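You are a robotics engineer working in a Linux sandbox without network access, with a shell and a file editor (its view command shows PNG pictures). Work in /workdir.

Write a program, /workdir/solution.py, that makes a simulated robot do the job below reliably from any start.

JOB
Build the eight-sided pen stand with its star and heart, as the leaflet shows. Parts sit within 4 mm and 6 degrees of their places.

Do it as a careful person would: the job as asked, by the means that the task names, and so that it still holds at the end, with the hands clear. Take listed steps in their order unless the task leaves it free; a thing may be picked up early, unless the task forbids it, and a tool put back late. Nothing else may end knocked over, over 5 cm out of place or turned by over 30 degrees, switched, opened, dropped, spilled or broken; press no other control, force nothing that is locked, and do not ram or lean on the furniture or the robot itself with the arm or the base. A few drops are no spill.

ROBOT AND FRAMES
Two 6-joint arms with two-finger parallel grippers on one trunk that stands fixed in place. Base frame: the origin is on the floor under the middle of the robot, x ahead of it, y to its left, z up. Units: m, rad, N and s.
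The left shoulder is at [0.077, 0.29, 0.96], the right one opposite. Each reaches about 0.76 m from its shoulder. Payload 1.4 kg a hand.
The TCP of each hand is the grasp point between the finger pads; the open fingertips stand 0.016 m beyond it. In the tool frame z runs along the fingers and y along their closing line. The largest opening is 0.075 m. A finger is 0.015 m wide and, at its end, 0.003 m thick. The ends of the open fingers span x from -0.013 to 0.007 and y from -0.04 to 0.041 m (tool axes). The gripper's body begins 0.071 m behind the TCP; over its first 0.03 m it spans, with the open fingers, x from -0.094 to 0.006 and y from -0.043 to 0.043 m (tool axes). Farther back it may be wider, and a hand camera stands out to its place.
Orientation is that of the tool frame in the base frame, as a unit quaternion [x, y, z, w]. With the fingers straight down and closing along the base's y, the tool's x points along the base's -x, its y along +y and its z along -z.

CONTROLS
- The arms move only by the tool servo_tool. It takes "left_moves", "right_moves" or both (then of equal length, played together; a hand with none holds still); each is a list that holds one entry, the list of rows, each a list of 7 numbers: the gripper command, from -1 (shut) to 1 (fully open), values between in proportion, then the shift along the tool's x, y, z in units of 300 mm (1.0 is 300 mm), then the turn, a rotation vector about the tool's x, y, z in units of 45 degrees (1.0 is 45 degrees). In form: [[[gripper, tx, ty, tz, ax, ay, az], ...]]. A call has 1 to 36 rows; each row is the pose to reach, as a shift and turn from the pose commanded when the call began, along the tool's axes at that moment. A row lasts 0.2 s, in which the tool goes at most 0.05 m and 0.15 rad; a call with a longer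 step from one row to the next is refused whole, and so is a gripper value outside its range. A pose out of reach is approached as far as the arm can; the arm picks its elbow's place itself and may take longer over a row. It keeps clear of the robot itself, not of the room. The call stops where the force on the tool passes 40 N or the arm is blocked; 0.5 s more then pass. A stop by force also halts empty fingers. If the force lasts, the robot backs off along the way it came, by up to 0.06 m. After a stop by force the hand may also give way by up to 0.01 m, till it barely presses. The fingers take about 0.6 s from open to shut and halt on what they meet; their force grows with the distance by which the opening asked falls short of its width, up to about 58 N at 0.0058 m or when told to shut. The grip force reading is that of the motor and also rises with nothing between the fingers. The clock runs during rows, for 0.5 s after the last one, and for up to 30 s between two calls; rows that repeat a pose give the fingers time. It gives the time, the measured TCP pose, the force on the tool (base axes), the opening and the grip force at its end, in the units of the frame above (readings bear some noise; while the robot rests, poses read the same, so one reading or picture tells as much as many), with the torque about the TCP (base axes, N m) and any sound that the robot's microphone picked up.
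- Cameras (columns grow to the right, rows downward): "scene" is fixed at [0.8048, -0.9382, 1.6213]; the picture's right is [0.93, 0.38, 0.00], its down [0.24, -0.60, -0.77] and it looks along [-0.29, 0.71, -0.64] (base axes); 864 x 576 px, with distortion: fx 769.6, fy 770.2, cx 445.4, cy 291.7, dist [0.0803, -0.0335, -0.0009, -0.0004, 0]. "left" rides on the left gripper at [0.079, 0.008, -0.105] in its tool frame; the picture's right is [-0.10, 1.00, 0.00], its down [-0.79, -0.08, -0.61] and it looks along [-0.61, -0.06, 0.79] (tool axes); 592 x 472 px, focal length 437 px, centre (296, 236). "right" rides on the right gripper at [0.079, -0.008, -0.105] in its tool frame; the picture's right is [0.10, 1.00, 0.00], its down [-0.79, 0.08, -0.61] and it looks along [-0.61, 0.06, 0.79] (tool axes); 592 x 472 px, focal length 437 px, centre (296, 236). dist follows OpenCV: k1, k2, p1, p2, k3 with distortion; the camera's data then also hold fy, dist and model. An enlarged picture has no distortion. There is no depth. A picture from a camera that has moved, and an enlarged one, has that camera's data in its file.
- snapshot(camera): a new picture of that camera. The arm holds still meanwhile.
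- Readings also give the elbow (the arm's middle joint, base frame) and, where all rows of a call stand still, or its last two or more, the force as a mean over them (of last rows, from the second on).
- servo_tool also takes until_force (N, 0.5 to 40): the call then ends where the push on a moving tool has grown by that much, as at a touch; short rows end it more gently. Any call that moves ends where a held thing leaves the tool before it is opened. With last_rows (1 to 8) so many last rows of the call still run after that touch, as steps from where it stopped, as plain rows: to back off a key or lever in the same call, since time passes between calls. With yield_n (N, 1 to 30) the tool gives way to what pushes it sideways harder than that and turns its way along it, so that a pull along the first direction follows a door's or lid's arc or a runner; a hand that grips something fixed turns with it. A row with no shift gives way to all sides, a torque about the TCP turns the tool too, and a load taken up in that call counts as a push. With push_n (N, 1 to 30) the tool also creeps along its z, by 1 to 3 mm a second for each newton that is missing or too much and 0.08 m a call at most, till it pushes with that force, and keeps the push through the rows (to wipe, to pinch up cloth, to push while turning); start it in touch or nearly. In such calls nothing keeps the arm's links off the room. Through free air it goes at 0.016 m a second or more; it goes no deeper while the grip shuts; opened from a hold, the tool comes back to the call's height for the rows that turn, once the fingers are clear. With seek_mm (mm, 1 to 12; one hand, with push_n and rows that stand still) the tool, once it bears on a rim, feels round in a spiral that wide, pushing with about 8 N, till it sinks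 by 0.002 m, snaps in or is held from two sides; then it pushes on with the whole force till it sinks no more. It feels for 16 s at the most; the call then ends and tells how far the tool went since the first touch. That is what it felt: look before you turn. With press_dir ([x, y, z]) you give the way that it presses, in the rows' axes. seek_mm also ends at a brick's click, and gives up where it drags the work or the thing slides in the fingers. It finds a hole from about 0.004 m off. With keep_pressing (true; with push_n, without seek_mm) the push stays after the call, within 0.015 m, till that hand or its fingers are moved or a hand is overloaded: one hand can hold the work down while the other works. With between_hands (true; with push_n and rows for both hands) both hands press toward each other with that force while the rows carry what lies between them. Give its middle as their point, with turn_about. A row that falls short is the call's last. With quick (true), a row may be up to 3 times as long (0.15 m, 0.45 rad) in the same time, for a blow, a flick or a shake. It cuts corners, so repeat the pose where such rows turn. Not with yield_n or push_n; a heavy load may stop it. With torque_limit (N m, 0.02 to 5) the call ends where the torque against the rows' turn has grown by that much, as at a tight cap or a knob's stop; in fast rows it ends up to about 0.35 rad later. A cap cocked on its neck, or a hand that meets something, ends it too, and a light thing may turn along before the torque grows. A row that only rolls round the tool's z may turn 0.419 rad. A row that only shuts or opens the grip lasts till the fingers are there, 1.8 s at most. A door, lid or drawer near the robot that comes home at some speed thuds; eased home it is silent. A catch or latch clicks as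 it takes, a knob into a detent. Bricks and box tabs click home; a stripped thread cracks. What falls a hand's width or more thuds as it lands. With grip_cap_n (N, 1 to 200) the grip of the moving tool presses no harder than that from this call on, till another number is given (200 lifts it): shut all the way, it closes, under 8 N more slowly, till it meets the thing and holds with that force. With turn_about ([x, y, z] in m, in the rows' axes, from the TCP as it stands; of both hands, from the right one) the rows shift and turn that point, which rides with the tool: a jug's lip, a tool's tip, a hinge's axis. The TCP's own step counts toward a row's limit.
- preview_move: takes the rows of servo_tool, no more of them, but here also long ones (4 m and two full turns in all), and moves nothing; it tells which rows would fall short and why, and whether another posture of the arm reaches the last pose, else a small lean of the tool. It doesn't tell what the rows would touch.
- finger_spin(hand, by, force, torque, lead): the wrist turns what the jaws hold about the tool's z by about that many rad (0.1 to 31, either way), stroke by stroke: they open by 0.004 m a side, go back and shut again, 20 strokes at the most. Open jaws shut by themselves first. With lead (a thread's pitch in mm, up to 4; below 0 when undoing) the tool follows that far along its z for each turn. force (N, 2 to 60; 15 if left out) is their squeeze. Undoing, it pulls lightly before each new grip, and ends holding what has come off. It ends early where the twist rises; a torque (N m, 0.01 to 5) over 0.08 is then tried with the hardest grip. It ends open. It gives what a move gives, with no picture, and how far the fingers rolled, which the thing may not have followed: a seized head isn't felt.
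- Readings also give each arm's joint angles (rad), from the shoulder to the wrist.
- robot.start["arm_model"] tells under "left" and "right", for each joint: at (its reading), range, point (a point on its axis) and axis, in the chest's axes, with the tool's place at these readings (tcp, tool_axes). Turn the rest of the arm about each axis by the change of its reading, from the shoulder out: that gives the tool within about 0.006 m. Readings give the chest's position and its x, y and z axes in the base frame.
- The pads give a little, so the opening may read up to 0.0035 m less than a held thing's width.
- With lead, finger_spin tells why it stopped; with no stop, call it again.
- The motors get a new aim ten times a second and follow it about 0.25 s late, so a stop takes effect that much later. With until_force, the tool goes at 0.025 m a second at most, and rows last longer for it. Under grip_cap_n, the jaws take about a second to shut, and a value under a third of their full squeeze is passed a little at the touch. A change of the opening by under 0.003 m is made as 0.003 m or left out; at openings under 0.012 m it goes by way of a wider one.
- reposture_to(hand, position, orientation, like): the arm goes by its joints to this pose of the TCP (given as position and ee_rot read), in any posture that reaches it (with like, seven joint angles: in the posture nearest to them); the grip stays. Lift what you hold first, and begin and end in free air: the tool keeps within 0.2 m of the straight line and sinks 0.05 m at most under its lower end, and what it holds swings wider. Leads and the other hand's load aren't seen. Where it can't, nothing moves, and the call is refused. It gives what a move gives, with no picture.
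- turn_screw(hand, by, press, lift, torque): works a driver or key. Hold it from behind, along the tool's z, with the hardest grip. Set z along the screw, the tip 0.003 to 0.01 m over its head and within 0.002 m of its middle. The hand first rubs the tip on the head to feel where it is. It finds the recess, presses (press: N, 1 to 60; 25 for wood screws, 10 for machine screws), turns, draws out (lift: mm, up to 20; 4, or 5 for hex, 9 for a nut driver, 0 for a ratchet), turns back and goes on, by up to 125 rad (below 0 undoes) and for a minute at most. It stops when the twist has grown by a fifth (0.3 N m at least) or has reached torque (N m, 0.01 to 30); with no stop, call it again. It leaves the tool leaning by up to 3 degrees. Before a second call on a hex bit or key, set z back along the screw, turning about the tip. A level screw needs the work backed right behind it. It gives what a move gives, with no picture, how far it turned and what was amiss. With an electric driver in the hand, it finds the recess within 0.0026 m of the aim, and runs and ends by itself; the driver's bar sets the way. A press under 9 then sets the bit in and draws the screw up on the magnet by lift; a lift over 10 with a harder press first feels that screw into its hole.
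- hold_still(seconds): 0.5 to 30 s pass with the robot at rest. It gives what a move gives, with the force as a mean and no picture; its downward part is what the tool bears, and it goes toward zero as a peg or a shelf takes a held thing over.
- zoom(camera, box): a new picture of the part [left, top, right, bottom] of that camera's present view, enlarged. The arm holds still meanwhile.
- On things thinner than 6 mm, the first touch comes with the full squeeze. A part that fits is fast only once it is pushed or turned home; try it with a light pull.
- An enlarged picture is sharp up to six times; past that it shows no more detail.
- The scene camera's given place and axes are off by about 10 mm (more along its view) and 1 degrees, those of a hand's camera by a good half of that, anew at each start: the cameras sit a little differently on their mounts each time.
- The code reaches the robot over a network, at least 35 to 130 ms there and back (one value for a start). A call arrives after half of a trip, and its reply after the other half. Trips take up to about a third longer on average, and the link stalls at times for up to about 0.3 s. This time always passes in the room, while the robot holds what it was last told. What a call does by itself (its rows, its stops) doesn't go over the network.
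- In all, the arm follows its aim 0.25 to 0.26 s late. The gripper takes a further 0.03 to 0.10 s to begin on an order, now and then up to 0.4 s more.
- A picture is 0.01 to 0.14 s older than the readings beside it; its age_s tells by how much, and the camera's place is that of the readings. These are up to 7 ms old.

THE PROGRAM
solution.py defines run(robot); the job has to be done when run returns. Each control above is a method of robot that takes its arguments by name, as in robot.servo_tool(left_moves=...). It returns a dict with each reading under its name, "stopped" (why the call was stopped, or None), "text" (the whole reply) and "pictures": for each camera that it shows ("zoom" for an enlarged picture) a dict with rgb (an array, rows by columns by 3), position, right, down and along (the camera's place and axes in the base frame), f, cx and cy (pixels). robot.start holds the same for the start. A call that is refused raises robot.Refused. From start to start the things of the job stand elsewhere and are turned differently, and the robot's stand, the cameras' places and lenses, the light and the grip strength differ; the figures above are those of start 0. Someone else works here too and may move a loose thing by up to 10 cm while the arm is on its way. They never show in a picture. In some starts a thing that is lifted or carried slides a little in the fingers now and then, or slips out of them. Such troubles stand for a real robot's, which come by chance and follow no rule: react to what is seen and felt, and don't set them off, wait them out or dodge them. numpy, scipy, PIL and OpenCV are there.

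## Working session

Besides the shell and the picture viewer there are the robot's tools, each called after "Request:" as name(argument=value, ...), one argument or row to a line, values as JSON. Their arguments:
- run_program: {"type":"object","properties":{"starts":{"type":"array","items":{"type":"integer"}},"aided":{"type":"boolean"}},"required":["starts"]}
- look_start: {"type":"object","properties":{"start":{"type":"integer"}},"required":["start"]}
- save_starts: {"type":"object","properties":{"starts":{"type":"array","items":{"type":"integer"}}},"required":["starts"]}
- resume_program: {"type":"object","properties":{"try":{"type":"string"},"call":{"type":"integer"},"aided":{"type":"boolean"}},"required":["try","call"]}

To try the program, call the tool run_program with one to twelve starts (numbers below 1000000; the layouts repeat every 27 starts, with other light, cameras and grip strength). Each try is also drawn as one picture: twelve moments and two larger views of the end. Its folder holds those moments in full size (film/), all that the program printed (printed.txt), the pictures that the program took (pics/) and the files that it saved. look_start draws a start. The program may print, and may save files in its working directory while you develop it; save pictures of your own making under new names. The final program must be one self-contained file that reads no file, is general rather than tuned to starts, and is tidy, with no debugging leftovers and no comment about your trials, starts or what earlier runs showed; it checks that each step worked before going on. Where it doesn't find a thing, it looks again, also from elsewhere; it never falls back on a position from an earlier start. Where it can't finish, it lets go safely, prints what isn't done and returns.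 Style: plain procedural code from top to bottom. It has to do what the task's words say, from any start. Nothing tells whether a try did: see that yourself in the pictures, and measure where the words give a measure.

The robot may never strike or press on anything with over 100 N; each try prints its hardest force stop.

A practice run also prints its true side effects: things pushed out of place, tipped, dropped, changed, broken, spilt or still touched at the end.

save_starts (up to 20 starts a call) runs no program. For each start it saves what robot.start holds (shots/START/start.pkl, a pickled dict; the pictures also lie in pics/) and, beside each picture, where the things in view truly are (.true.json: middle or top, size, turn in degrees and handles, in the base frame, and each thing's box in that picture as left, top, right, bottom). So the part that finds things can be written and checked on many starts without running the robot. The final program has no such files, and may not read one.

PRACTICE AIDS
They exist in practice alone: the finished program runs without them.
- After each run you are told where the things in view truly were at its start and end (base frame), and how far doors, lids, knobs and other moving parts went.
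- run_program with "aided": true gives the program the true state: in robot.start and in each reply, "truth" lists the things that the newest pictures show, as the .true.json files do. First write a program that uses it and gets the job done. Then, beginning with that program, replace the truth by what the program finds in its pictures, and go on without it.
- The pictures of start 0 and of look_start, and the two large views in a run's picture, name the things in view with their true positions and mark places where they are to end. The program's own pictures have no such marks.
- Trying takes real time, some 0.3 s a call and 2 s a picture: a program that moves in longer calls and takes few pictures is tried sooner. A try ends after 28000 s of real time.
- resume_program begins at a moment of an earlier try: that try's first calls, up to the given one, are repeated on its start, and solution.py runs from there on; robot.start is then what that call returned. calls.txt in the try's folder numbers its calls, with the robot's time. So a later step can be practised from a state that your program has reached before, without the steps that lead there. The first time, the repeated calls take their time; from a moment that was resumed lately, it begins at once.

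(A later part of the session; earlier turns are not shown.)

```bash
cd /workdir; grep -v "refit scene" runs/019_start3/log.txt | sed 's/base (.*at/at/' | cut -c1-190
```

```text
#85 ===== 3 stave 1 is in 78s
#94   pinch stave 1  tilt 35 off -10 width 0.0029 (3.7 -0.8 2.5 | -0.0 0.3 0.3)
#99   measure  [89.6 93.5 79.7] change (0.1 -1.4 0.0 | -0.2 0.2 -0.1) at (-2.7 20.0 19.7 | -0.2 0.2 -0.3)
#103   measure  [87.9 92.7 81.9] change (-0.2 0.2 -0.0 | -0.0 0.0 -0.0) at (-3.8 1.1 5.3 | -1.9 5.1 -0.3)
#103     offset [-3.8  1.1  5.3] F [0.4 1.1 0.7]
#104     offset [-2.7 -0.9  0.3] F [ 3.7 -1.5  3.6]
#109   measure  [88.4 92.9 72.6] change (0.2 -0.2 -0.0 | 0.0 0.0 -0.0) at (-4.0 -0.7 3.4 | -1.9 4.9 -0.4)
#109     offset [-4.  -0.7  3.4] F [ 2.7 -1.   0.5]
#110     offset [-2.7 -0.7  0.5] F [ 3.  -0.5  2.8]
#115   measure  [88.4 93.3 84.5] change (-0.1 -0.4 -0.0 | -0.0 -0.0 -0.0) at (-4.3 1.9 7.5 | -1.7 4.8 0.0)
#115     offset [-4.3  1.9  7.5] F [ 1.8 -1.5  2.1]
#116     offset [-1.9  0.6  0.6] F [-0.4  1.5  0.9]
#121   measure  [88.  93.5 79.8] change (-0.3 0.1 -0.1 | -0.0 0.1 -0.0) at (-3.2 0.7 9.1 | -1.9 4.8 -0.1)
#121     offset [-3.2  0.7  9.1] F [ 4.1 -2.4  1.8]
#122     offset [-0.8 -1.2 -6.4] F [ 2.1 -0.4 -0.5]
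#123     offset [  0.4  -0.9 -14.5] F [ 5.  -2.7  0.9]
#125 TRUTH cali r0 a73 z30 t0, plst r32 a-1 z14 t0
#125 ===== 4 stave 2 is in 134s
#133   pinch stave 2  tilt 35 off -16 width 0.0029 (3.0 -0.9 2.0 | 0.0 0.2 0.0)
#138   measure  [85.4 91.  96.1] change (-2.6 -2.9 -2.2 | 0.1 0.2 -0.7) at (-6.2 -23.7 13.7 | 0.3 0.3 -0.5)
#142   measure  [88.6 89.1 89.9] change (0.4 0.0 -0.3 | 0.0 -0.1 -0.0) at (-4.3 0.2 1.7 | 1.9 5.2 0.1)
#142     offset [-4.3  0.2  1.7] F [ 1.2 -2.5  1.4]
#143     offset [-4.3  0.3 -0.3] F [ 5.4 -4.8  2.7]
#148   measure  [88.9 87.1 92.1] change (0.4 -0.1 0.6 | -0.0 -0.0 -0.0) at (-3.8 -2.1 5.4 | 2.0 5.1 -0.0)
#148     offset [-3.8 -2.1  5.4] F [ 0.4 -1.3  1.4]
#149     offset [-3.7 -0.6  0.1] F [ 2.8 -2.9  3.3]
#154   measure  [88.  91.7 88.9] change (-0.2 -0.2 -0.5 | -0.0 0.2 -0.0) at (-4.2 1.3 4.5 | 2.0 5.2 0.1)
#154     offset [-4.2  1.3  4.5] F [ 1.3 -0.6  1. ]
#155     offset [-3.4  1.6 -0.6] F [ 2.4 -3.7  3.3]
#160   measure  [86.6 90.1 94.7] change (-0.2 -0.3 0.1 | -0.0 0.0 -0.0) at (-5.9 -0.4 3.8 | 2.2 5.4 0.0)
#160     offset [-5.9 -0.4  3.8] F [ 1.4 -0.7  0.9]
#161     offset [-4.6  0.  -0.8] F [ 1.6 -1.2  4. ]
#166   measure  [87.9 91.7 89.9] change (0.1 0.1 0.2 | -0.0 -0.1 -0.0) at (-6.0 -1.2 2.5 | 2.2 5.3 -0.0)
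#166     offset [-6.  -1.2  2.5] F [-2.9  2.4 -0.2]
#169   measure  [88.2 88.9 92.1] change (0.1 0.3 0.2 | -0.0 0.0 -0.0) at (-5.9 -1.1 2.5 | 2.2 5.3 -0.0)
#169     offset [-5.9 -1.1  2.5] F [-6.9  4.5 -0.5]
#172   measure  [87.9 92.3 92.1] change (0.0 0.5 -0.2 | 0.0 -0.0 -0.0) at (-5.9 -1.1 2.5 | 2.2 5.3 -0.1)
#172     offset [-5.9 -1.1  2.5] F [-2.3  1.9  0.1]
#173     offset [-2.6 -0.5 -0.1] F [ 5.  -5.3  2.2]
#178   measure  [83.5 92.  91. ] change (-0.2 -0.7 -0.3 | -0.0 0.1 -0.0) at (-5.0 1.6 3.4 | 2.0 5.3 0.2)
#178     offset [-5.   1.6  3.4] F [-1.3  1.  -0.1]
#179     offset [-0.5  1.4 -5.8] F [ 0.7 -2.2  0.4]
#180     offset [ -0.    0.6 -15.1] F [ 2.8 -2.7 -0.1]
#182 TRUTH cali r1 a-44 z30 t0, plst r31 a-2 z14 t0, plst r31 a179 z14 t2
#182 ===== 5 stave 3 is in 207s
#186 SLIDE stave 2 23
#192   pinch stave 2  tilt 35 off -66 width 0.0029 (1.5 0.1 2.5 | 0.2 -0.1 0.1)
#197   slid (-0.9 -0.7 -0.0 | 0.0 0.0 -2.9)
#207   pinch stave 4  tilt 35 off -4 width 0.0029 (5.3 0.7 3.1 | 0.1 0.4 -0.4)
#212   measure  [91.9 87.7 85.1] change (0.6 -2.1 -0.3 | -0.5 0.2 -0.1) at (-1.1 18.8 22.5 | -0.6 -0.1 -0.4)
#216   measure  [90.2 87.3 86.5] change (0.3 0.1 0.1 | -0.0 0.0 -0.0) at (-4.1 0.8 4.2 | -1.9 5.3 -0.0)
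#216     offset [-4.1  0.8  4.2] F [ 2.  -0.2  1.4]
#217     offset [1.  1.3 1.1] F [ 2.8 -1.1  1. ]
#222   measure  [92.9 87.4 88.7] change (-0.5 0.1 -0.1 | -0.0 0.1 -0.0) at (-2.9 -0.1 9.4 | -2.1 4.5 -0.2)
#222     offset [-2.9 -0.1  9.4] F [ 2.3 -0.7  0.7]
#223     offset [-2.2 -1.5  0.2] F [ 1.4 -0.5  2.7]
#228   measure  [93.1 86.3 92.8] change (-0.1 -0.0 -0.2 | -0.0 0.0 -0.0) at (-2.3 1.0 8.5 | -2.0 4.6 -0.2)
#228     offset [-2.3  1.   8.5] F [ 0.7 -0.4  0.8]
#229     offset [-0.2 -1.  -3. ] F [ 1.5 -1.2 -0.1]
#230     offset [  0.7  -0.8 -14.5] F [ 2.1 -2.1  0.3]
#232 TRUTH cali r1 a-12 z30 t0, plst r31 a-91 z14 t0, plst r32 a-1 z14 t0, plst r31 a180 z14 t0
#232 ===== 6 stave 4 is in 286s
#240   pinch stave 7  tilt 35 off -24 width 0.0031 (3.0 -0.9 3.2 | 0.0 0.4 -0.1)
#245   measure  [86.8 88.2 90.6] change (-3.5 -2.7 -2.0 | 0.0 0.2 -0.6) at (-6.0 -23.5 15.6 | 0.2 0.2 -0.5)
#249   measure  [89.9 87.1 94.4] change (-0.2 0.2 -1.8 | 0.0 0.0 -0.0) at (-3.3 0.5 2.6 | 2.0 5.0 0.3)
#249     offset [-3.3  0.5  2.6] F [ 0.5 -0.7  1.3]
#252   measure  [91.  87.3 88.1] change (0.8 -0.6 0.8 | -0.0 -0.1 -0.0) at (-3.2 -0.3 5.4 | 2.0 5.1 0.2)
#252     offset [-3.2 -0.3  5.4] F [ 0.8 -1.6 -0.8]
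#253     offset [-2.5  0.5 -0.7] F [ 2.9 -2.5  2.8]
#258   measure  [89.5 89.  93.8] change (-0.3 -0.1 0.1 | -0.0 0.2 -0.0) at (-6.2 -0.9 -0.5 | 2.0 5.6 0.3)
#258     offset [-6.2 -0.9 -0.5] F [ 2.6 -2.4  0.5]
#259     offset [-1.7 -0.4 -0.9] F [ 2.7 -1.9  1.4]
#264   measure  [90.8 85.6 89.4] change (0.1 -0.1 -0.1 | 0.0 0.0 -0.0) at (-2.9 0.3 4.4 | 1.9 4.9 0.2)
#264     offset [-2.9  0.3  4.4] F [ 3.3 -2.6  1.5]
#265     offset [ 0.2  0.7 -5.6] F [ 6.2 -4.2  0.4]
#266     offset [  0.7   0.6 -15.1] F [ 2.8 -1.9 -1.3]
#268 TRUTH cali r1 a-12 z30 t0, plst r31 a-91 z14 t0, plst r32 a-1 z14 t0, plst r31 a180 z14 t0, plst r32 a88 z14 t0
#268 ===== 7 stave 5 is in 338s
#272 SLIDE stave 7 12
#278   pinch stave 7  tilt 35 off 23 width 0.0186 (-0.4 0.4 1.6 | 0.0 -0.3 -0.0)
#283   slid (7.9 0.5 -0.0 | 0.0 0.0 3.7)
#293   pinch stave 0  tilt 35 off -4 width 0.0029 (3.2 -1.1 2.5 | -0.0 0.4 0.1)
#298   measure  [96.6 88.4 76.2] change (0.8 -1.4 0.3 | -0.5 0.1 -0.1) at (-1.9 19.8 16.9 | -0.6 0.2 -0.3)
#302   measure  [95.9 92.7 65.7] change (0.1 0.6 -0.0 | 0.0 -0.2 -0.0) at (-3.3 0.8 3.1 | -2.1 4.9 -0.3)
#302     offset [-3.3  0.8  3.1] F [-1.6  0.8  0.4]
#303     offset [-2.2 -0.3 -0.1] F [ 2.1 -2.   4.5]
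#308   measure  [95.5 92.9 77.6] change (0.0 0.1 0.0 | 0.0 -0.0 -0.0) at (-0.6 0.2 9.8 | -1.9 4.1 -0.2)
#308     offset [-0.6  0.2  9.8] F [ 0.7 -0.5  0.9]
#311   measure  [94.5 91.5 76.1] change (0.4 0.2 -0.0 | 0.0 -0.1 -0.0) at (-1.9 -0.3 9.4 | -2.0 4.4 -0.1)
#311     offset [-1.9 -0.3  9.4] F [-3.2  2.5 -0.5]
#312     offset [-0.1 -0.6 -8.4] F [ 0.8  0.1 -1.1]
#313     offset [  1.   -0.4 -14.3] F [ 4.7 -2.4 -0.1]
#315 TRUTH cali r0 a54 z30 t0, plst r34 a-91 z14 t3, plst r33 a-1 z14 t3, grst r31 a-45 z14 t0, plst r32 a-180 z14 t0, plst r31 a92 z14 t0
#315 ===== 8 stave 6 is in 402s
#323   pinch stave 3  tilt 35 off -21 width 0.0031 (2.1 0.6 3.4 | 0.1 0.0 0.0)
#328   measure  [87.7 88.3 92.9] change (-3.9 -2.4 -3.1 | 0.2 0.1 -0.6) at (-6.6 -23.3 13.1 | 0.2 0.1 -0.4)
#332   measure  [93.7 93.5 83.1] change (0.4 -0.6 0.4 | -0.1 0.0 -0.0) at (-3.2 -1.4 3.4 | 1.8 5.2 0.3)
#332     offset [-3.2 -1.4  3.4] F [ 2.7 -1.6  0.8]
#335   measure  [91.8 93.7 75.8] change (0.3 -0.4 -0.2 | -0.1 0.1 -0.0) at (-4.9 -0.1 1.0 | 2.0 5.5 0.1)
#335     offset [-4.9 -0.1  1. ] F [ 3.3 -2.6 -0.2]
#336     offset [-2.1 -0.7 -0.5] F [ 2.1 -1.7  0.9]
#341   measure  [92.6 95.7 83.8] change (-0.5 0.2 0.2 | -0.0 0.0 -0.0) at (-4.3 -1.3 3.3 | 1.9 5.4 0.1)
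#341     offset [-4.3 -1.3  3.3] F [ 3.  -1.4  0.2]
#342     offset [ 0.4 -0.  -2.1] F [ 3.7 -2.6  0.1]
#343     offset [  0.4   0.8 -15.4] F [ 2.  -3.3  0.5]
#345 TRUTH cali r1 a-94 z30 t0, plst r34 a-91 z14 t3, plst r33 a-1 z14 t3, grst r31 a-45 z14 t0, plst r30 a180 z14 t2, plst r31 a92 z14 t0, grst r31 a136 z14 t0
#345 ===== 9 stave 7 is in 444s
#349 SLIDE stave 7 23
#356   pinch stave 7  tilt 35 off 72 width 0.0029 (1.4 0.2 2.7 | 0.2 0.0 -0.1)
#361   slid (-1.1 4.7 0.0 | -0.0 0.0 3.6)
#371   pinch stave 5  tilt 35 off -11 width 0.0029 (3.0 -0.8 2.4 | 0.1 0.4 0.2)
#376   measure  [91.  91.9 73. ] change (-0.1 -1.7 -1.6 | -0.2 0.4 -0.1) at (-5.1 20.4 13.2 | -0.2 0.8 -0.4)
#380   measure  [93.  92.1 78.9] change (0.9 0.3 -0.0 | -0.0 -0.7 -0.0) at (-4.3 0.4 2.6 | -1.9 4.6 -0.1)
#380     offset [-4.3  0.4  2.6] F [-0.4  0.6 -0.5]
#381     offset [ 1.  -0.6 -8.2] F [ 5.9 -2.6  0.5]
#382     offset [  1.1  -0.2 -14.5] F [ 4.3 -3.  -0.1]
#384 TRUTH cali r0 a54 z30 t0, plst r34 a-91 z14 t3, grst r32 a47 z14 t0, plst r33 a-1 z14 t3, grst r34 a-47 z14 t3, plst r30 a180 z14 t1, plst r34 a88 z14 t3, grst r34 a136 z14 t3
#384 ===== 10 stave 8 is in 508s
#392   pinch stave 6  tilt 35 off -18 width 0.0029 (4.8 -0.8 3.0 | 0.1 0.5 0.1)
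#397   measure  [91.1 89.7 90.9] change (-3.5 -3.3 -3.1 | 0.1 0.3 -0.8) at (-5.9 -25.4 16.6 | 0.2 0.1 -0.8)
#401   measure  [91.3 94.6 81. ] change (0.7 -0.6 -0.2 | -0.0 -0.1 -0.0) at (-4.4 -1.3 3.7 | 2.2 5.2 0.1)
#401     offset [-4.4 -1.3  3.7] F [-0.1  0.4 -1.5]
#404   measure  [93.2 94.2 86. ] change (-0.1 0.6 -0.3 | 0.0 0.2 -0.0) at (-2.4 0.4 4.4 | 1.9 4.8 -0.1)
#404     offset [-2.4  0.4  4.4] F [ 3.9 -2.9  0.3]
#405     offset [-2.7  0.8 -1.2] F [ 3.3 -3.6  2.4]
#410   measure  [93.1 90.7 85.8] change (-0.6 -0.3 -0.5 | -0.0 0.0 -0.0) at (-6.1 -3.8 2.0 | 2.0 5.3 -0.1)
#410     offset [-6.1 -3.8  2. ] F [ 8.3 -6.2  0.4]
#413   measure  [93.4 93.3 87.1] change (0.6 -0.0 1.0 | 0.0 -0.2 -0.0) at (-5.8 -2.4 1.8 | 2.1 5.3 -0.1)
#413     offset [-5.8 -2.4  1.8] F [-1.  -0.1  0.1]
#416   measure  [93.  95.3 81.6] change (0.0 0.0 0.1 | -0.1 0.0 -0.0) at (-5.7 -1.1 7.4 | 2.1 5.3 0.0)
#416     offset [-5.7 -1.1  7.4] F [0.8 0.  0.3]
#417     offset [-0.5 -0.9 -0.7] F [ 5.5 -3.3  1.8]
#422   measure  [92.9 93.8 81.8] change (-0.2 -0.3 -0.1 | -0.0 0.2 -0.0) at (-3.7 0.6 4.7 | 2.1 5.1 0.2)
#422     offset [-3.7  0.6  4.7] F [ 1.7 -2.5  0.2]
#423     offset [-2.1  0.4 -1. ] F [ 2.7 -1.8  1.8]
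#428   measure  [92.4 94.2 79. ] change (0.1 0.1 0.0 | 0.0 -0.1 -0.0) at (-5.5 1.5 1.5 | 2.2 5.3 0.1)
#428     offset [-5.5  1.5  1.5] F [ 1.2 -3.1  0.7]
#431   measure  [90.2 94.6 79.8] change (-0.0 0.1 0.0 | 0.0 0.0 -0.0) at (-5.5 1.6 1.6 | 2.2 5.3 0.1)
#431     offset [-5.5  1.6  1.6] F [ 1.5 -1.3  0.6]
#434   measure  [92.4 94.6 82. ] change (0.2 0.2 0.1 | -0.0 -0.1 -0.0) at (-5.3 1.6 1.7 | 2.2 5.2 0.1)
#434     offset [-5.3  1.6  1.7] F [-1.2  0.  -2.5]
#435     offset [-0.4  1.  -8.3] F [-0.5 -2.4 -1.4]
#436     offset [ -0.1   1.  -15.5] F [ 4.8 -3.9  0. ]
#438 TRUTH cali r0 a54 z30 t0, plst r34 a-91 z14 t3, grst r31 a46 z14 t0, plst r33 a-1 z14 t3, grst r34 a-47 z14 t3, plst r34 a179 z14 t3, grst r31 a-135 z14 t0, plst r34 a88 z14 t3, grst r3
#438 ===== 11 the rim is on 573s
#445   refit right rim False 0.00 (0.0 0.0 -0.0 | -0.0 0.0 0.0)
#445 REGROUP
#454   find rim True
#457   refit right rim True 1.00 (0.4 0.9 0.0 | -0.0 -0.0 -0.1)
#461   pinch rim  tilt 45 off -4 width 0.0126 (1.7 0.7 -0.5 | -0.1 -0.2 0.0)
#465   measure  [89.1 78.6 80.1] change (-1.1 -0.1 -0.7 | -0.6 -0.2 0.4) at (-3.1 1.3 40.7 | -0.6 0.0 1.1)
#468   measure  [89.6 84.  78.7] change (-0.4 1.3 -0.0 | -0.1 0.0 0.0) at (-0.6 0.7 19.9 | -0.2 -0.1 0.1)
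#468     offset [-0.6  0.7 19.9] F [ 0.6 -0.4 -1.1]
#471   measure  [89.8 81.8 82.7] change (0.1 0.8 1.5 | -0.2 0.1 0.1) at (9.0 3.0 12.2 | 0.6 -2.5 -0.0)
#471     offset [ 9.   3.  12.2] F [-1.5  0.1  3.8]
#476   measure  [90.7 81.8 80.9] change (-0.3 -1.6 -1.5 | -0.1 0.3 -0.0) at (0.1 -1.6 18.2 | -0.1 0.2 -0.1)
#476     offset [ 0.1 -1.6 18.2] F [-0.4  0.7  0.4]
#479   measure  [92.1 82.  85.4] change (0.8 -1.0 1.2 | -0.1 -0.3 0.0) at (8.6 2.0 12.0 | 0.8 -2.5 0.0)
#479     offset [ 8.6  2.  12. ] F [ 0.3 -0.1  4.9]
#483   measure  [92.1 83.  75.2] change (-0.9 1.5 -1.4 | -0.0 0.2 -0.0) at (-1.5 1.8 17.8 | -0.1 0.2 0.3)
#483     offset [-1.5  1.8 17.8] F [-1.  -0.5 -1.2]
#486   measure  [90.2 84.1 83.6] change (0.1 1.1 1.5 | -0.1 -0.4 0.1) at (8.3 2.6 11.9 | 0.6 -2.8 -0.4)
#486     offset [ 8.3  2.6 11.9] F [-0.8  0.3  4.1]
#490   measure  [91.6 82.4 80. ] change (-0.5 -0.7 -1.4 | -0.1 0.3 -0.0) at (-0.4 -0.3 18.0 | -0.1 0.3 -0.0)
#490     offset [-0.4 -0.3 18. ] F [-1.2 -0.3 -0.4]
#493   measure  [93.  81.9 82.9] change (0.9 0.4 1.4 | -0.1 -0.3 0.0) at (8.1 2.8 11.9 | 0.8 -2.4 -0.1)
#493     offset [ 8.1  2.8 11.9] F [-1.7 -1.3  2.7]
#494 REGROUP
#502   measure  [91.4 81.4 79. ] change (-0.0 -2.6 -0.5 | 0.1 0.3 -0.0) at (2.4 -1.1 45.3 | 0.2 -0.6 0.0)
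#506   measure  [90.7 81.8 81.7] change (-0.6 1.9 -0.9 | -0.0 -0.0 -0.0) at (-0.9 2.8 19.8 | -0.0 0.0 0.0)
#506     offset [-0.9  2.8 19.8] F [-0.7  0.8 -0.9]
#510   measure  [90.  79.8 80.9] change (0.1 -0.8 0.1 | -0.0 0.1 -0.1) at (1.1 -0.9 21.6 | 0.0 -0.0 0.1)
#510     offset [ 1.1 -0.9 21.6] F [-0.7  0.2 -0.5]
#513   measure  [91.8 81.6 81.9] change (0.8 -1.0 1.1 | -0.1 -0.2 0.0) at (8.9 2.2 12.1 | 0.8 -2.7 -0.0)
#513     offset [ 8.9  2.2 12.1] F [1.1 0.5 4.4]
#518   measure  [91.9 84.2 75.6] change (-0.8 1.6 -1.1 | -0.0 0.2 -0.0) at (-1.9 1.6 19.1 | -0.0 0.3 -0.1)
#518     offset [-1.9  1.6 19.1] F [-1.1 -0.9 -1.3]
#521   measure  [90.9 82.  82.5] change (0.2 0.8 1.2 | -0.0 -0.4 0.0) at (8.1 4.1 12.0 | 0.8 -2.7 0.0)
#521     offset [ 8.1  4.1 12. ] F [ 0.6 -0.2  3.1]
#525   measure  [90.3 83.3 77.7] change (-0.1 -1.4 -1.1 | -0.1 0.5 -0.0) at (-0.9 -0.8 19.1 | -0.1 0.5 -0.1)
#525     offset [-0.9 -0.8 19.1] F [ 1.1 -0.2 -1. ]
#528   measure  [91.  82.9 80.1] change (0.5 -0.9 1.2 | -0.1 -0.2 -0.0) at (8.8 2.0 11.9 | 0.4 -2.4 0.4)
#528     offset [ 8.8  2.  11.9] F [1.2 0.8 4.2]
#529 REGROUP
#537   measure  [92.1 83.1 83.3] change (-0.2 -0.2 -0.6 | 0.1 -0.0 -0.1) at (3.0 1.2 41.9 | 0.3 -0.2 0.4)
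#541   measure  [90.5 81.6 77.7] change (-0.4 1.7 -0.6 | -0.1 0.1 -0.0) at (0.3 1.5 19.4 | -0.2 0.0 0.2)
#541     offset [ 0.3  1.5 19.4] F [-1.4 -1.  -0.3]
#544   measure  [89.5 84.2 70.9] change (0.5 0.6 1.4 | -0.1 -0.5 0.1) at (9.7 3.5 12.0 | 0.7 -2.6 -0.2)
#544     offset [ 9.7  3.5 12. ] F [-0.7  1.2  3.6]
#548   measure  [89.6 82.6 78.5] change (-0.5 -0.6 -1.3 | -0.1 0.6 0.0) at (-0.2 -0.4 17.7 | -0.2 0.6 0.0)
#548     offset [-0.2 -0.4 17.7] F [-0.7 -0.7 -0.3]
#551   measure  [91.8 81.8 81.9] change (1.0 -0.9 1.3 | -0.1 -0.2 0.1) at (9.4 2.9 12.0 | 0.9 -2.6 0.1)
#551     offset [ 9.4  2.9 12. ] F [-0.1 -0.3  5.2]
#555   measure  [90.5 81.6 75.1] change (-1.1 1.1 -1.5 | -0.0 0.2 -0.0) at (-1.5 0.9 17.8 | 0.0 0.4 -0.0)
#555     offset [-1.5  0.9 17.8] F [ 0.5  0.4 -0.4]
#558   measure  [91.2 85.1 76.7] change (0.4 0.2 1.5 | -0.1 -0.2 0.1) at (9.4 0.3 11.7 | 0.2 -2.6 -0.0)
#558     offset [ 9.4  0.3 11.7] F [0.7 1.3 4.1]
#563   measure  [90.2 81.7 83.3] change (-0.3 0.1 -1.4 | -0.0 0.2 -0.0) at (-0.9 -0.1 17.2 | -0.1 0.1 0.0)
#563     offset [-0.9 -0.1 17.2] F [-1.3 -0.6  0. ]
#566   measure  [91.6 81.5 88.3] change (0.5 0.2 1.0 | -0.1 -0.2 0.0) at (7.5 2.4 8.4 | 0.7 -2.1 -0.1)
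#566     offset [7.5 2.4 8.4] F [-0.2 -0.4  4.1]
#567 GAVE UP the rim is on
#567 REGROUP
#572 TRUTH cali r0 a54 z30 t0, plst r31 a-92 z14 t1, grst r32 a47 z14 t0, plst r32 a0 z14 t0, grst r31 a-45 z14 t0, plst r30 a180 z14 t2, grst r30 a-135 z14 t2, plst r34 a88 z14 t3, grst r31
#572 end 813s
```

```bash
cd /workdir && wc -l src/* && cat src/a_geo.py src/b_shapes.py src/c_vision.py
```

```text
   69 src/a_geo.py
  100 src/b_shapes.py
  222 src/c_vision.py
   60 src/d_arm.py
  152 src/e_robot.py
  106 src/f_space.py
  142 src/g_look.py
   28 src/g_room.py
   69 src/h_start.py
  137 src/i_handle.py
  172 src/j_base.py
  150 src/k_build.py
    9 src/y_run.py
 1416 total
from types import SimpleNamespace

import cv2
import numpy as np
from scipy.optimize import least_squares
from scipy.spatial import cKDTree
from scipy.spatial.transform import Rotation

MM = 0.001
DEG = np.pi / 180
UP = np.array([0.0, 0.0, 1.0])


# ---------------------------------------------------------------- poses

def rot(vector):
    return Rotation.from_rotvec(vector).as_matrix()


def rotvec(matrix):
    return Rotation.from_matrix(matrix[:3, :3]).as_rotvec()


def pose(position=(0, 0, 0), axes=np.eye(3)):
    result = np.eye(4)
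    result[:3, :3] = axes
    result[:3, 3] = position
    return result


def shift(x=0.0, y=0.0, z=0.0):
    return pose((x, y, z))


def turn(x=0.0, y=0.0, z=0.0):
    return pose(axes=rot((x, y, z)))


def lifted(frame, height):
    return shift(z=height) @ frame


def inv(frame):
    return np.linalg.inv(frame)


def carry(frame, points):
    return np.asarray(points) @ frame[:3, :3].T + frame[:3, 3]


def wrap(angle, period=2 * np.pi):
    return (angle + period / 2) % period - period / 2


def yaw_of(frame):
    return np.arctan2(frame[1, 0], frame[0, 0])


def heading_of(tool_pose):
    """The level direction in which the fingers lean."""
    return np.arctan2(-tool_pose[0, 1], tool_pose[1, 1])


def lean_of(frame):
    return np.arccos(np.clip(frame[2, 2], -1, 1))


def unit(vectors):
    return vectors / np.maximum(np.linalg.norm(vectors, axis=-1, keepdims=True), 1e-12)


# ---------------------------------------------------------------- shapes of the parts (outlines in mm)

OTHER, DARK, MAGENTA, PINK, RED, WOOD, PALE, YELLOW, GREEN, STRIPED, EITHER = range(11)
SHOWS_AS = np.eye(11, dtype=np.float32)
SHOWS_AS[STRIPED, [WOOD, PALE, YELLOW]] = SHOWS_AS[EITHER, [PALE, GREEN]] = 1
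SHOWS_AS[WOOD, PALE] = SHOWS_AS[PALE, WOOD] = 0.4
SHOWS_AS[MAGENTA, PINK] = 0.6
SHOWS_AS[PINK, MAGENTA] = SHOWS_AS[PINK, RED] = 0.2
STANDING = turn(x=90 * DEG)


def prism(outline, low, high, colour, frame=np.eye(4)):
    """A convex solid: its bounding planes, and points along its edges with their directions."""
    outline = np.asarray(outline, float) * MM
    low, high = low * MM, high * MM
    sides = np.roll(outline, -1, 0) - outline
    normals = unit(sides[:, ::-1] * [1, -1])
    normals *= np.sign(((outline - outline.mean(0)) * normals).sum())
    planes = np.r_[np.c_[normals, np.zeros(len(outline)), -(normals * outline).sum(1)],
                   [[0, 0, 1, -high], [0, 0, -1, low]]]
    edges = [(np.r_[corner, z], np.r_[side, 0]) for corner, side in zip(outline, sides) for z in (low, high)]
    edges += [(np.r_[corner, low], (high - low) * UP) for corner in outline]
    points, ways = [], []
    for start, way in edges:
        count = max(1, round(np.linalg.norm(way) / (2.5 * MM)))
        points += [start + way * (k + 0.5) / count for k in range(count)]
        ways += [way] * count
    points = carry(frame, points)
    middle = (points.min(0) + points.max(0)) / 2
    return dict(planes=planes @ inv(frame), points=points, ways=unit(np.array(ways)) @ frame[:3, :3].T,
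                middle=middle, radius=np.linalg.norm(points - middle, axis=1).max() + 2 * MM, colour=colour)


def box(x0, x1, y0, y1):
    return [(x0, y0), (x1, y0), (x1, y1), (x0, y1)]


def circle(radius, count=32, centre=(0, 0)):
    angles = (np.arange(count) + 0.5) * 2 * np.pi / count
    return np.c_[np.cos(angles), np.sin(angles)] * radius + centre


def octagon_wall(inner, outer, low, high, colour):
    slope = np.tan(22.5 * DEG)
    side = [(inner, -inner * slope), (outer, -outer * slope), (outer, outer * slope), (inner, inner * slope)]
    return [prism(side, low, high, colour, turn(z=k * 45 * DEG)) for k in range(8)]


def base_shape():
    """The origin lies on the table, under the middle of the ring; the block lies toward -x."""
    post = [(29.3, 10.15), (34.8, 10.15), (34.8, 14.41), (31.78, 17.43), (27.9, 13.54)]
    return ([prism(box(-104, 52, -52, 52), 0, 13.6, STRIPED), prism(box(-94, -62, -42, 42), 13.6, 29.6, WOOD),
             prism(circle(29.3 / np.cos(22.5 * DEG), 8), 13.6, 29.6, WOOD),
             prism(circle(24.5, 16), 29.6, 37.8, WOOD), prism(circle(21.7, 16), 37.8, 41.4, WOOD)]
            + [prism(post, 13.6, 29.6, WOOD, turn(z=k * 45 * DEG)) for k in range(8)]
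            + octagon_wall(34.8, 42, 13.6, 29.6, MAGENTA))


def stave_shape(colour, width=19.5, thick=4, length=114):
    """The origin is the middle of the foot; the faces look along y."""
    radius = width / 4
    angles = np.linspace(0, np.pi, 6)
    stick = np.r_[[(-radius, 0), (radius, 0)], np.c_[np.cos(angles), np.sin(angles)] * radius + (0, length - radius)]
    return [prism(stick + (side * radius, 0), -thick / 2, thick / 2, colour, STANDING) for side in (-1, 1)]


def star_shape():
    tips = [26.8 * np.array([np.sin(a), np.cos(a)]) for a in np.arange(5) * 72 * DEG]
    dips = [11.5 * np.array([np.sin(a), np.cos(a)]) for a in (np.arange(5) * 72 + 36) * DEG]
    return [prism(box(-4.75, 4.75, 0, 105), -1, 1, PALE, STANDING)] + [
        prism(np.array([(0, 0), dips[k - 1], tips[k], dips[k]]) + (0, 110.2), -2.5, 2.5, YELLOW, STANDING)
        for k in range(5)]


def heart_shape():
    lobe = np.array([(0, 42), (13, 54), (18.5, 62), (19.5, 68), (17, 74.5), (10, 77), (3.5, 74.5), (0, 69)])
    return [prism(box(-4.75, 4.75, 0, 55), -1, 1, PALE, STANDING)] + [
        prism(lobe * (side, 1), -2.5, 2.5, RED, STANDING) for side in (-1, 1)]


SHAPES = dict(base=base_shape(), holder=[prism(box(-52, 52, -112, 112), 0, 20, WOOD)],
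              liner=[prism(circle(28.05, 40), 0, 72, PINK)],
              rim=octagon_wall(26.5, 36, 11, 17.6, MAGENTA) + octagon_wall(36, 40, 0, 17.5, MAGENTA),
              plain=stave_shape(PALE), green=stave_shape(GREEN), stave=stave_shape(EITHER),
              star=star_shape(), heart=heart_shape())

TABLE = 0.74
HOLDER_SLOTS = [(x, y) for x in (27, -27) for y in (-92, -46, 0, 46)]
SLOUCH = turn(x=-2.7 * DEG)


def in_holder(x, y):
    return shift(x * MM, (y + 0.3) * MM, 6 * MM) @ SLOUCH


def full_holder(frame):
    return ([("holder", frame), ("star", frame @ in_holder(-30, 96)), ("heart", frame @ in_holder(30, 96))]
            + [("stave", frame @ in_holder(*slot)) for slot in HOLDER_SLOTS])


# ---------------------------------------------------------------- matching shapes with pictures
# A view holds a picture, its colour classes and its camera. A thing is a pair (kind, pose).

def white_of(rgb):
    pixels = rgb.reshape(-1, 3).astype(np.float32)
    level = pixels.sum(1)
    return np.median(pixels[(level >= np.median(level)) & (pixels.max(1) < 252)], 0)


def make_view(picture, white):
    rgb = cv2.GaussianBlur(picture["rgb"].astype(np.float32), (0, 0), 0.7) / white
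    hue, strength, light = cv2.split(cv2.cvtColor(rgb, cv2.COLOR_RGB2HSV))
    hue = (hue + 180) % 360 - 180
    classes = np.select(
        [(light < 0.12) | ((light < 0.45) & (strength < 0.3)), strength < 0.19, hue < -80, hue < -37, hue < -12,
         hue < 14, (hue > 43) & (hue < 60) & (strength > 0.7), hue < 38, hue < 68, hue < 150],
        [DARK, OTHER, OTHER, MAGENTA, PINK, RED, YELLOW, WOOD, PALE, GREEN], OTHER).astype(np.uint8)
    left, _, right = np.linalg.svd(np.c_[picture["right"], picture["down"], picture["along"]])
    return dict(rgb=rgb, classes=classes, f=picture["f"], centre=np.array([picture["cx"], picture["cy"]]) - 0.5,
                size=np.array(classes.shape[::-1]), camera=pose(picture["position"], left @ right))


def project(view, points):
    seen = carry(inv(view["camera"]), points)
    return view["centre"] + view["f"] * seen[..., :2] / np.maximum(seen[..., 2:], 0.005)


def rays_of(view, pixels):
    flat = (pixels - view["centre"]) / view["f"]
    return unit(np.c_[flat, np.ones(len(flat))]) @ view["camera"][:3, :3].T


def within(view, pixels, margin=0):
    return ((pixels >= margin) & (pixels <= view["size"] - 1 - margin)).all(-1)


def classes_at(view, pixels):
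    spot = np.clip(np.rint(pixels).astype(int), 0, view["size"] - 1)
    return view["classes"][spot[..., 1], spot[..., 0]]


def trace(view, pixels, things):
    """Distance, colour and number of the first thing that each pixel's ray meets."""
    rays = rays_of(view, pixels)
    depth, colour, owner = np.full(len(rays), np.inf), np.full(len(rays), OTHER), np.full(len(rays), -1)
    for number, (kind, frame) in enumerate(things):
        eye, ways = carry(inv(frame), view["camera"][:3, 3]), rays @ frame[:3, :3]
        for solid in SHAPES[kind]:
            middle = solid["middle"] - eye
            near = np.flatnonzero(ways @ middle > np.sqrt(max(middle @ middle - solid["radius"] ** 2, 0)))
            slope = ways[near] @ solid["planes"][:, :3].T + 1e-12
            reach = -(solid["planes"][:, :3] @ eye + solid["planes"][:, 3]) / slope
            enter, leave = np.where(slope < 0, reach, 0).max(1), np.where(slope > 0, reach, 9).min(1)
            hit = (enter < leave) & (enter < depth[near])
            depth[near[hit]], colour[near[hit]], owner[near[hit]] = enter[hit], solid["colour"], number
    return depth, colour, owner


def outline_of(view, things, others):
    """Visible edge points of the things at which two colours meet, with those colours."""
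    points = np.vstack([carry(frame, solid["points"]) for kind, frame in things for solid in SHAPES[kind]])
    ways = np.vstack([solid["ways"] @ frame[:3, :3].T for kind, frame in things for solid in SHAPES[kind]])
    pixels = project(view, points)
    keep = within(view, pixels, 2) & (classes_at(view, pixels) != DARK)
    points, ways, pixels = points[keep], ways[keep], pixels[keep]
    normals = unit(project(view, points + 1e-4 * ways) - pixels)[:, ::-1] * [1, -1]
    distance = np.linalg.norm(points - view["camera"][:3, 3], axis=1)
    step = normals * (0.06 * MM * view["f"] / distance)[:, None]
    depth, colour, _ = (x.reshape(2, -1) for x in trace(view, np.r_[pixels - step, pixels + step], things + others))
    keep = (colour[0] != colour[1]) & (np.abs(depth.min(0) - distance) < 2.5 * MM)
    return points[keep], normals[keep], colour[0, keep], colour[1, keep]


def find_edges(view, outline, reach):
    """Looks across each edge point for the change between its two colours. Gives offsets and weights."""
    points, normals, before, after = outline
    step = max(0.5, reach / 20)
    gap = max(2, round(2 / step))
    count = int(reach / step) + 3 * gap
    offsets = np.arange(-count, count + 1) * step
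    spots = (project(view, points)[:, None] + offsets[None, :, None] * normals[:, None]).astype(np.float32)
    seen = classes_at(view, spots)
    first, second = SHOWS_AS[before[:, None], seen], SHOWS_AS[after[:, None], seen]
    lit = seen != DARK
    first, second = (np.where((before == OTHER)[:, None], np.maximum(first, 0.6 * lit * (second == 0)), first),
                     np.where((after == OTHER)[:, None], np.maximum(second, 0.6 * lit * (first == 0)), second))
    fits = (np.roll(first, gap, 1) + np.roll(first, 2 * gap, 1)) * (np.roll(second, -gap, 1) + np.roll(second, -2 * gap, 1)) / 4
    colours = cv2.remap(view["rgb"], spots[..., 0], spots[..., 1], cv2.INTER_LINEAR, borderMode=cv2.BORDER_REPLICATE)
    slope = np.linalg.norm(np.roll(colours, -2, 1) - np.roll(colours, 2, 1), axis=2)
    peak = (slope >= np.roll(slope, 1, 1)) & (slope > np.roll(slope, -1, 1)) & (np.abs(offsets) <= reach)
    score = peak * fits * np.minimum(slope / 0.15, 1) * np.sqrt(slope) * np.exp(-0.7 * (offsets / reach) ** 2)
    rows, best = np.arange(len(points)), np.clip(score.argmax(1), 1, len(offsets) - 2)
    a, b, c = slope[rows, best - 1], slope[rows, best], slope[rows, best + 1]
    found = offsets[best] + step * np.clip(0.5 * (a - c) / np.minimum(a - 2 * b + c, -1e-6), -1, 1)
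    return found, (score[rows, best] > 0) * fits[rows, best] * np.minimum(b / 0.1, 1)


def fit(views, things, others, reaches, spread, pivot=None):
    """Moves the things as one body till their edges match the views.

    Reaches are the search widths of the rounds, in m; spread is how far the pivot, or else the first thing, may be off
    (three shifts, three turns, in its own axes). Gives the motion and the share of edge points that match.
    """
    origin, change = things[0][1] if pivot is None else pivot, np.zeros(6)
    share = 0.0
    for reach in reaches:
        here = origin @ pose(change[:3], rot(change[3:]))
        slopes, errors, weights, widths = [np.zeros((0, 6))], [[]], [[]], [[]]
        for view in views:
            outline = outline_of(view, moved(here @ inv(origin), things), others)
            points, normals = outline[:2]
            if len(points) < 4:
                continue
            pixels = project(view, points)
            scale = view["f"] / np.linalg.norm(points - view["camera"][:3, 3], axis=1).mean()
            found, weight = find_edges(view, outline, max(reach * scale, 1.5))
            nudges = [origin @ pose(x[:3], rot(x[3:])) @ inv(here) for x in change + 1e-5 * np.eye(6)]
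            slopes.append(np.array([((project(view, carry(nudge, points)) - pixels) * normals).sum(1)
                                    for nudge in nudges]).T / (1e-5 * scale))
            errors.append(found / scale)
            weights.append(weight)
            widths.append(np.full(len(points), max(reach / 4, 0.4 / scale)))
        slopes, errors, weights, widths = (np.concatenate(x) for x in (slopes, errors, weights, widths))
        if (weights > 0).sum() < 8:
            return np.eye(4), 0.0
        step, stiffness = np.zeros(6), 1 / np.square(spread)
        for softness in (4, 2, 1, 1, 1, 1):
            trust = weights / (1 + ((errors - slopes @ step) / (softness * widths)) ** 2) ** 2 / (3 * widths) ** 2
            step = np.linalg.solve(slopes.T * trust @ slopes + np.diag(stiffness), slopes.T @ (trust * errors) - stiffness * change)
        change += step
        share = np.mean((weights > 0.1) & (np.abs(errors - slopes @ step) < 2.5 * widths))
    return origin @ pose(change[:3], rot(change[3:])) @ inv(origin), share


def points_of(things, every=5):
    return np.vstack([carry(frame, solid["points"][::every]) for kind, frame in things for solid in SHAPES[kind]])


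def slide(view, things, others, reach):
    """The shift in pixels, up to reach, that lays the things' colours best over the picture, and its merit."""
    corners = project(view, points_of(things))
    low, high = np.maximum(corners.min(0), -reach), np.minimum(corners.max(0), view["size"] + reach)
    if (high - low).min() < 4:
        return np.zeros(2), 0.0
    cell = max(1.5, np.sqrt(np.prod(high - low)) / 70)
    low, high = low - 3 * cell, high + 3 * cell
    grid = np.stack(np.meshgrid(np.arange(low[0], high[0], cell), np.arange(low[1], high[1], cell)), -1)
    _, colour, owner = (x.reshape(grid.shape[:2]) for x in trace(view, grid.reshape(-1, 2), things + others))
    own = (owner >= 0) & (owner < len(things))
    count = int(reach / cell) + 1
    wide = np.stack(np.meshgrid(*(low[i] + cell * np.arange(-count, grid.shape[1 - i] + count) for i in (0, 1))), -1)
    seen, valid = classes_at(view, wide), within(view, wide)
    score, full = np.zeros((2 * count + 1, 2 * count + 1), np.float32), 1e-6
    for wanted in np.unique(colour[own]):
        mask = own & (colour == wanted)
        unlike = (cv2.dilate(mask.astype(np.uint8), np.ones((7, 7))) > 0) & (SHOWS_AS[colour] @ SHOWS_AS[wanted] < 0.9)
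        template = (mask - 0.6 * unlike * min(1, mask.sum() / max(unlike.sum(), 1))) / np.sqrt(mask.sum() + 30)
        shown = np.where(valid & (seen != DARK), SHOWS_AS[wanted, seen], 0.3)
        score += cv2.matchTemplate(shown.astype(np.float32), template.astype(np.float32), cv2.TM_CCORR)
        full += template[mask].sum()
    offsets = np.stack(np.meshgrid(*[np.arange(-count, count + 1) * cell] * 2), -1)
    best = np.unravel_index((score - 0.05 * full * np.square(offsets / reach).sum(-1)).argmax(), score.shape)
    return offsets[best], score[best] / full


def distance_to(view, things):
    return np.linalg.norm(np.mean([frame[:3, 3] for _, frame in things], 0) - view["camera"][:3, 3])


def reaches_for(doubt):
    return [r * MM for r in (12, 8, 6, 4, 3, 2, 1.2, 0.8) if r * MM <= max(doubt / 2.5, 3 * MM)]


def on_level(view, pixel, height):
    ray, eye = rays_of(view, np.array([pixel]))[0], view["camera"][:3, 3]
    return eye + ray * (height - eye[2]) / min(ray[2], -0.05)


def moved(motion, things):
    return [(kind, motion @ frame) for kind, frame in things]


def slide_level(view, things, others, doubt):
    """The level shift, up to doubt (m), that lays the things best over the picture, and its merit."""
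    offset, merit = slide(view, things, others, doubt * view["f"] / distance_to(view, things))
    middle = things[0][1][:3, 3]
    return pose(on_level(view, project(view, middle) + offset, middle[2]) - middle), merit


def aim_camera(view, things, others, doubt):
    """Corrects the view's camera, which may be off by doubt (m, at the things), so that the things match."""
    if doubt > 4 * MM:
        x, y = slide(view, things, others, doubt * view["f"] / distance_to(view, things))[0] / view["f"]
        view["camera"] = view["camera"] @ turn(y, -x, 0)
    motion, share = fit([view], things, others, reaches_for(doubt), [doubt] * 3 + [min(doubt / 0.3, 4 * DEG)] * 3)
    view["camera"] = inv(motion) @ view["camera"]
    return share


def search(view, things, others, colour, period):
    """Tries things that stand on a level at every patch of a colour. Gives the motions, the likeliest first."""
    origin = things[0][1]
    own = np.vstack([carry(frame, solid["points"]) for kind, frame in things for solid in SHAPES[kind]
                     if solid["colour"] == colour])
    middle, span = own.mean(0), np.ptp(own, axis=0)[:2].max()
    patches = cv2.morphologyEx((view["classes"] == colour).astype(np.uint8), cv2.MORPH_CLOSE, np.ones((3, 3)))
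    _, _, stats, centres = cv2.connectedComponentsWithStats(patches)
    tries = []
    for (_, _, width, height, area), centre in zip(stats[1:], centres[1:]):
        spot = on_level(view, centre, middle[2])
        size = span * view["f"] / np.linalg.norm(spot - view["camera"][:3, 3])
        if area < 0.03 * size ** 2 or not 0.4 * size < max(width, height) < 2.5 * size or np.hypot(*spot[:2]) > 1.0:
            continue
        turns = []
        for angle in np.arange(0, period, min(15 * DEG, 0.03 / span)):
            motion = pose(spot) @ turn(z=angle - yaw_of(origin)) @ pose(-middle)
            step, merit = slide_level(view, moved(motion, things), others, max(0.4 * span, 0.05))
            turns.append((merit, step @ motion))
        tries.append(max(turns, key=lambda entry: entry[0]))
    return [motion for merit, motion in sorted(tries, key=lambda entry: -entry[0]) if merit > 0.3]
```

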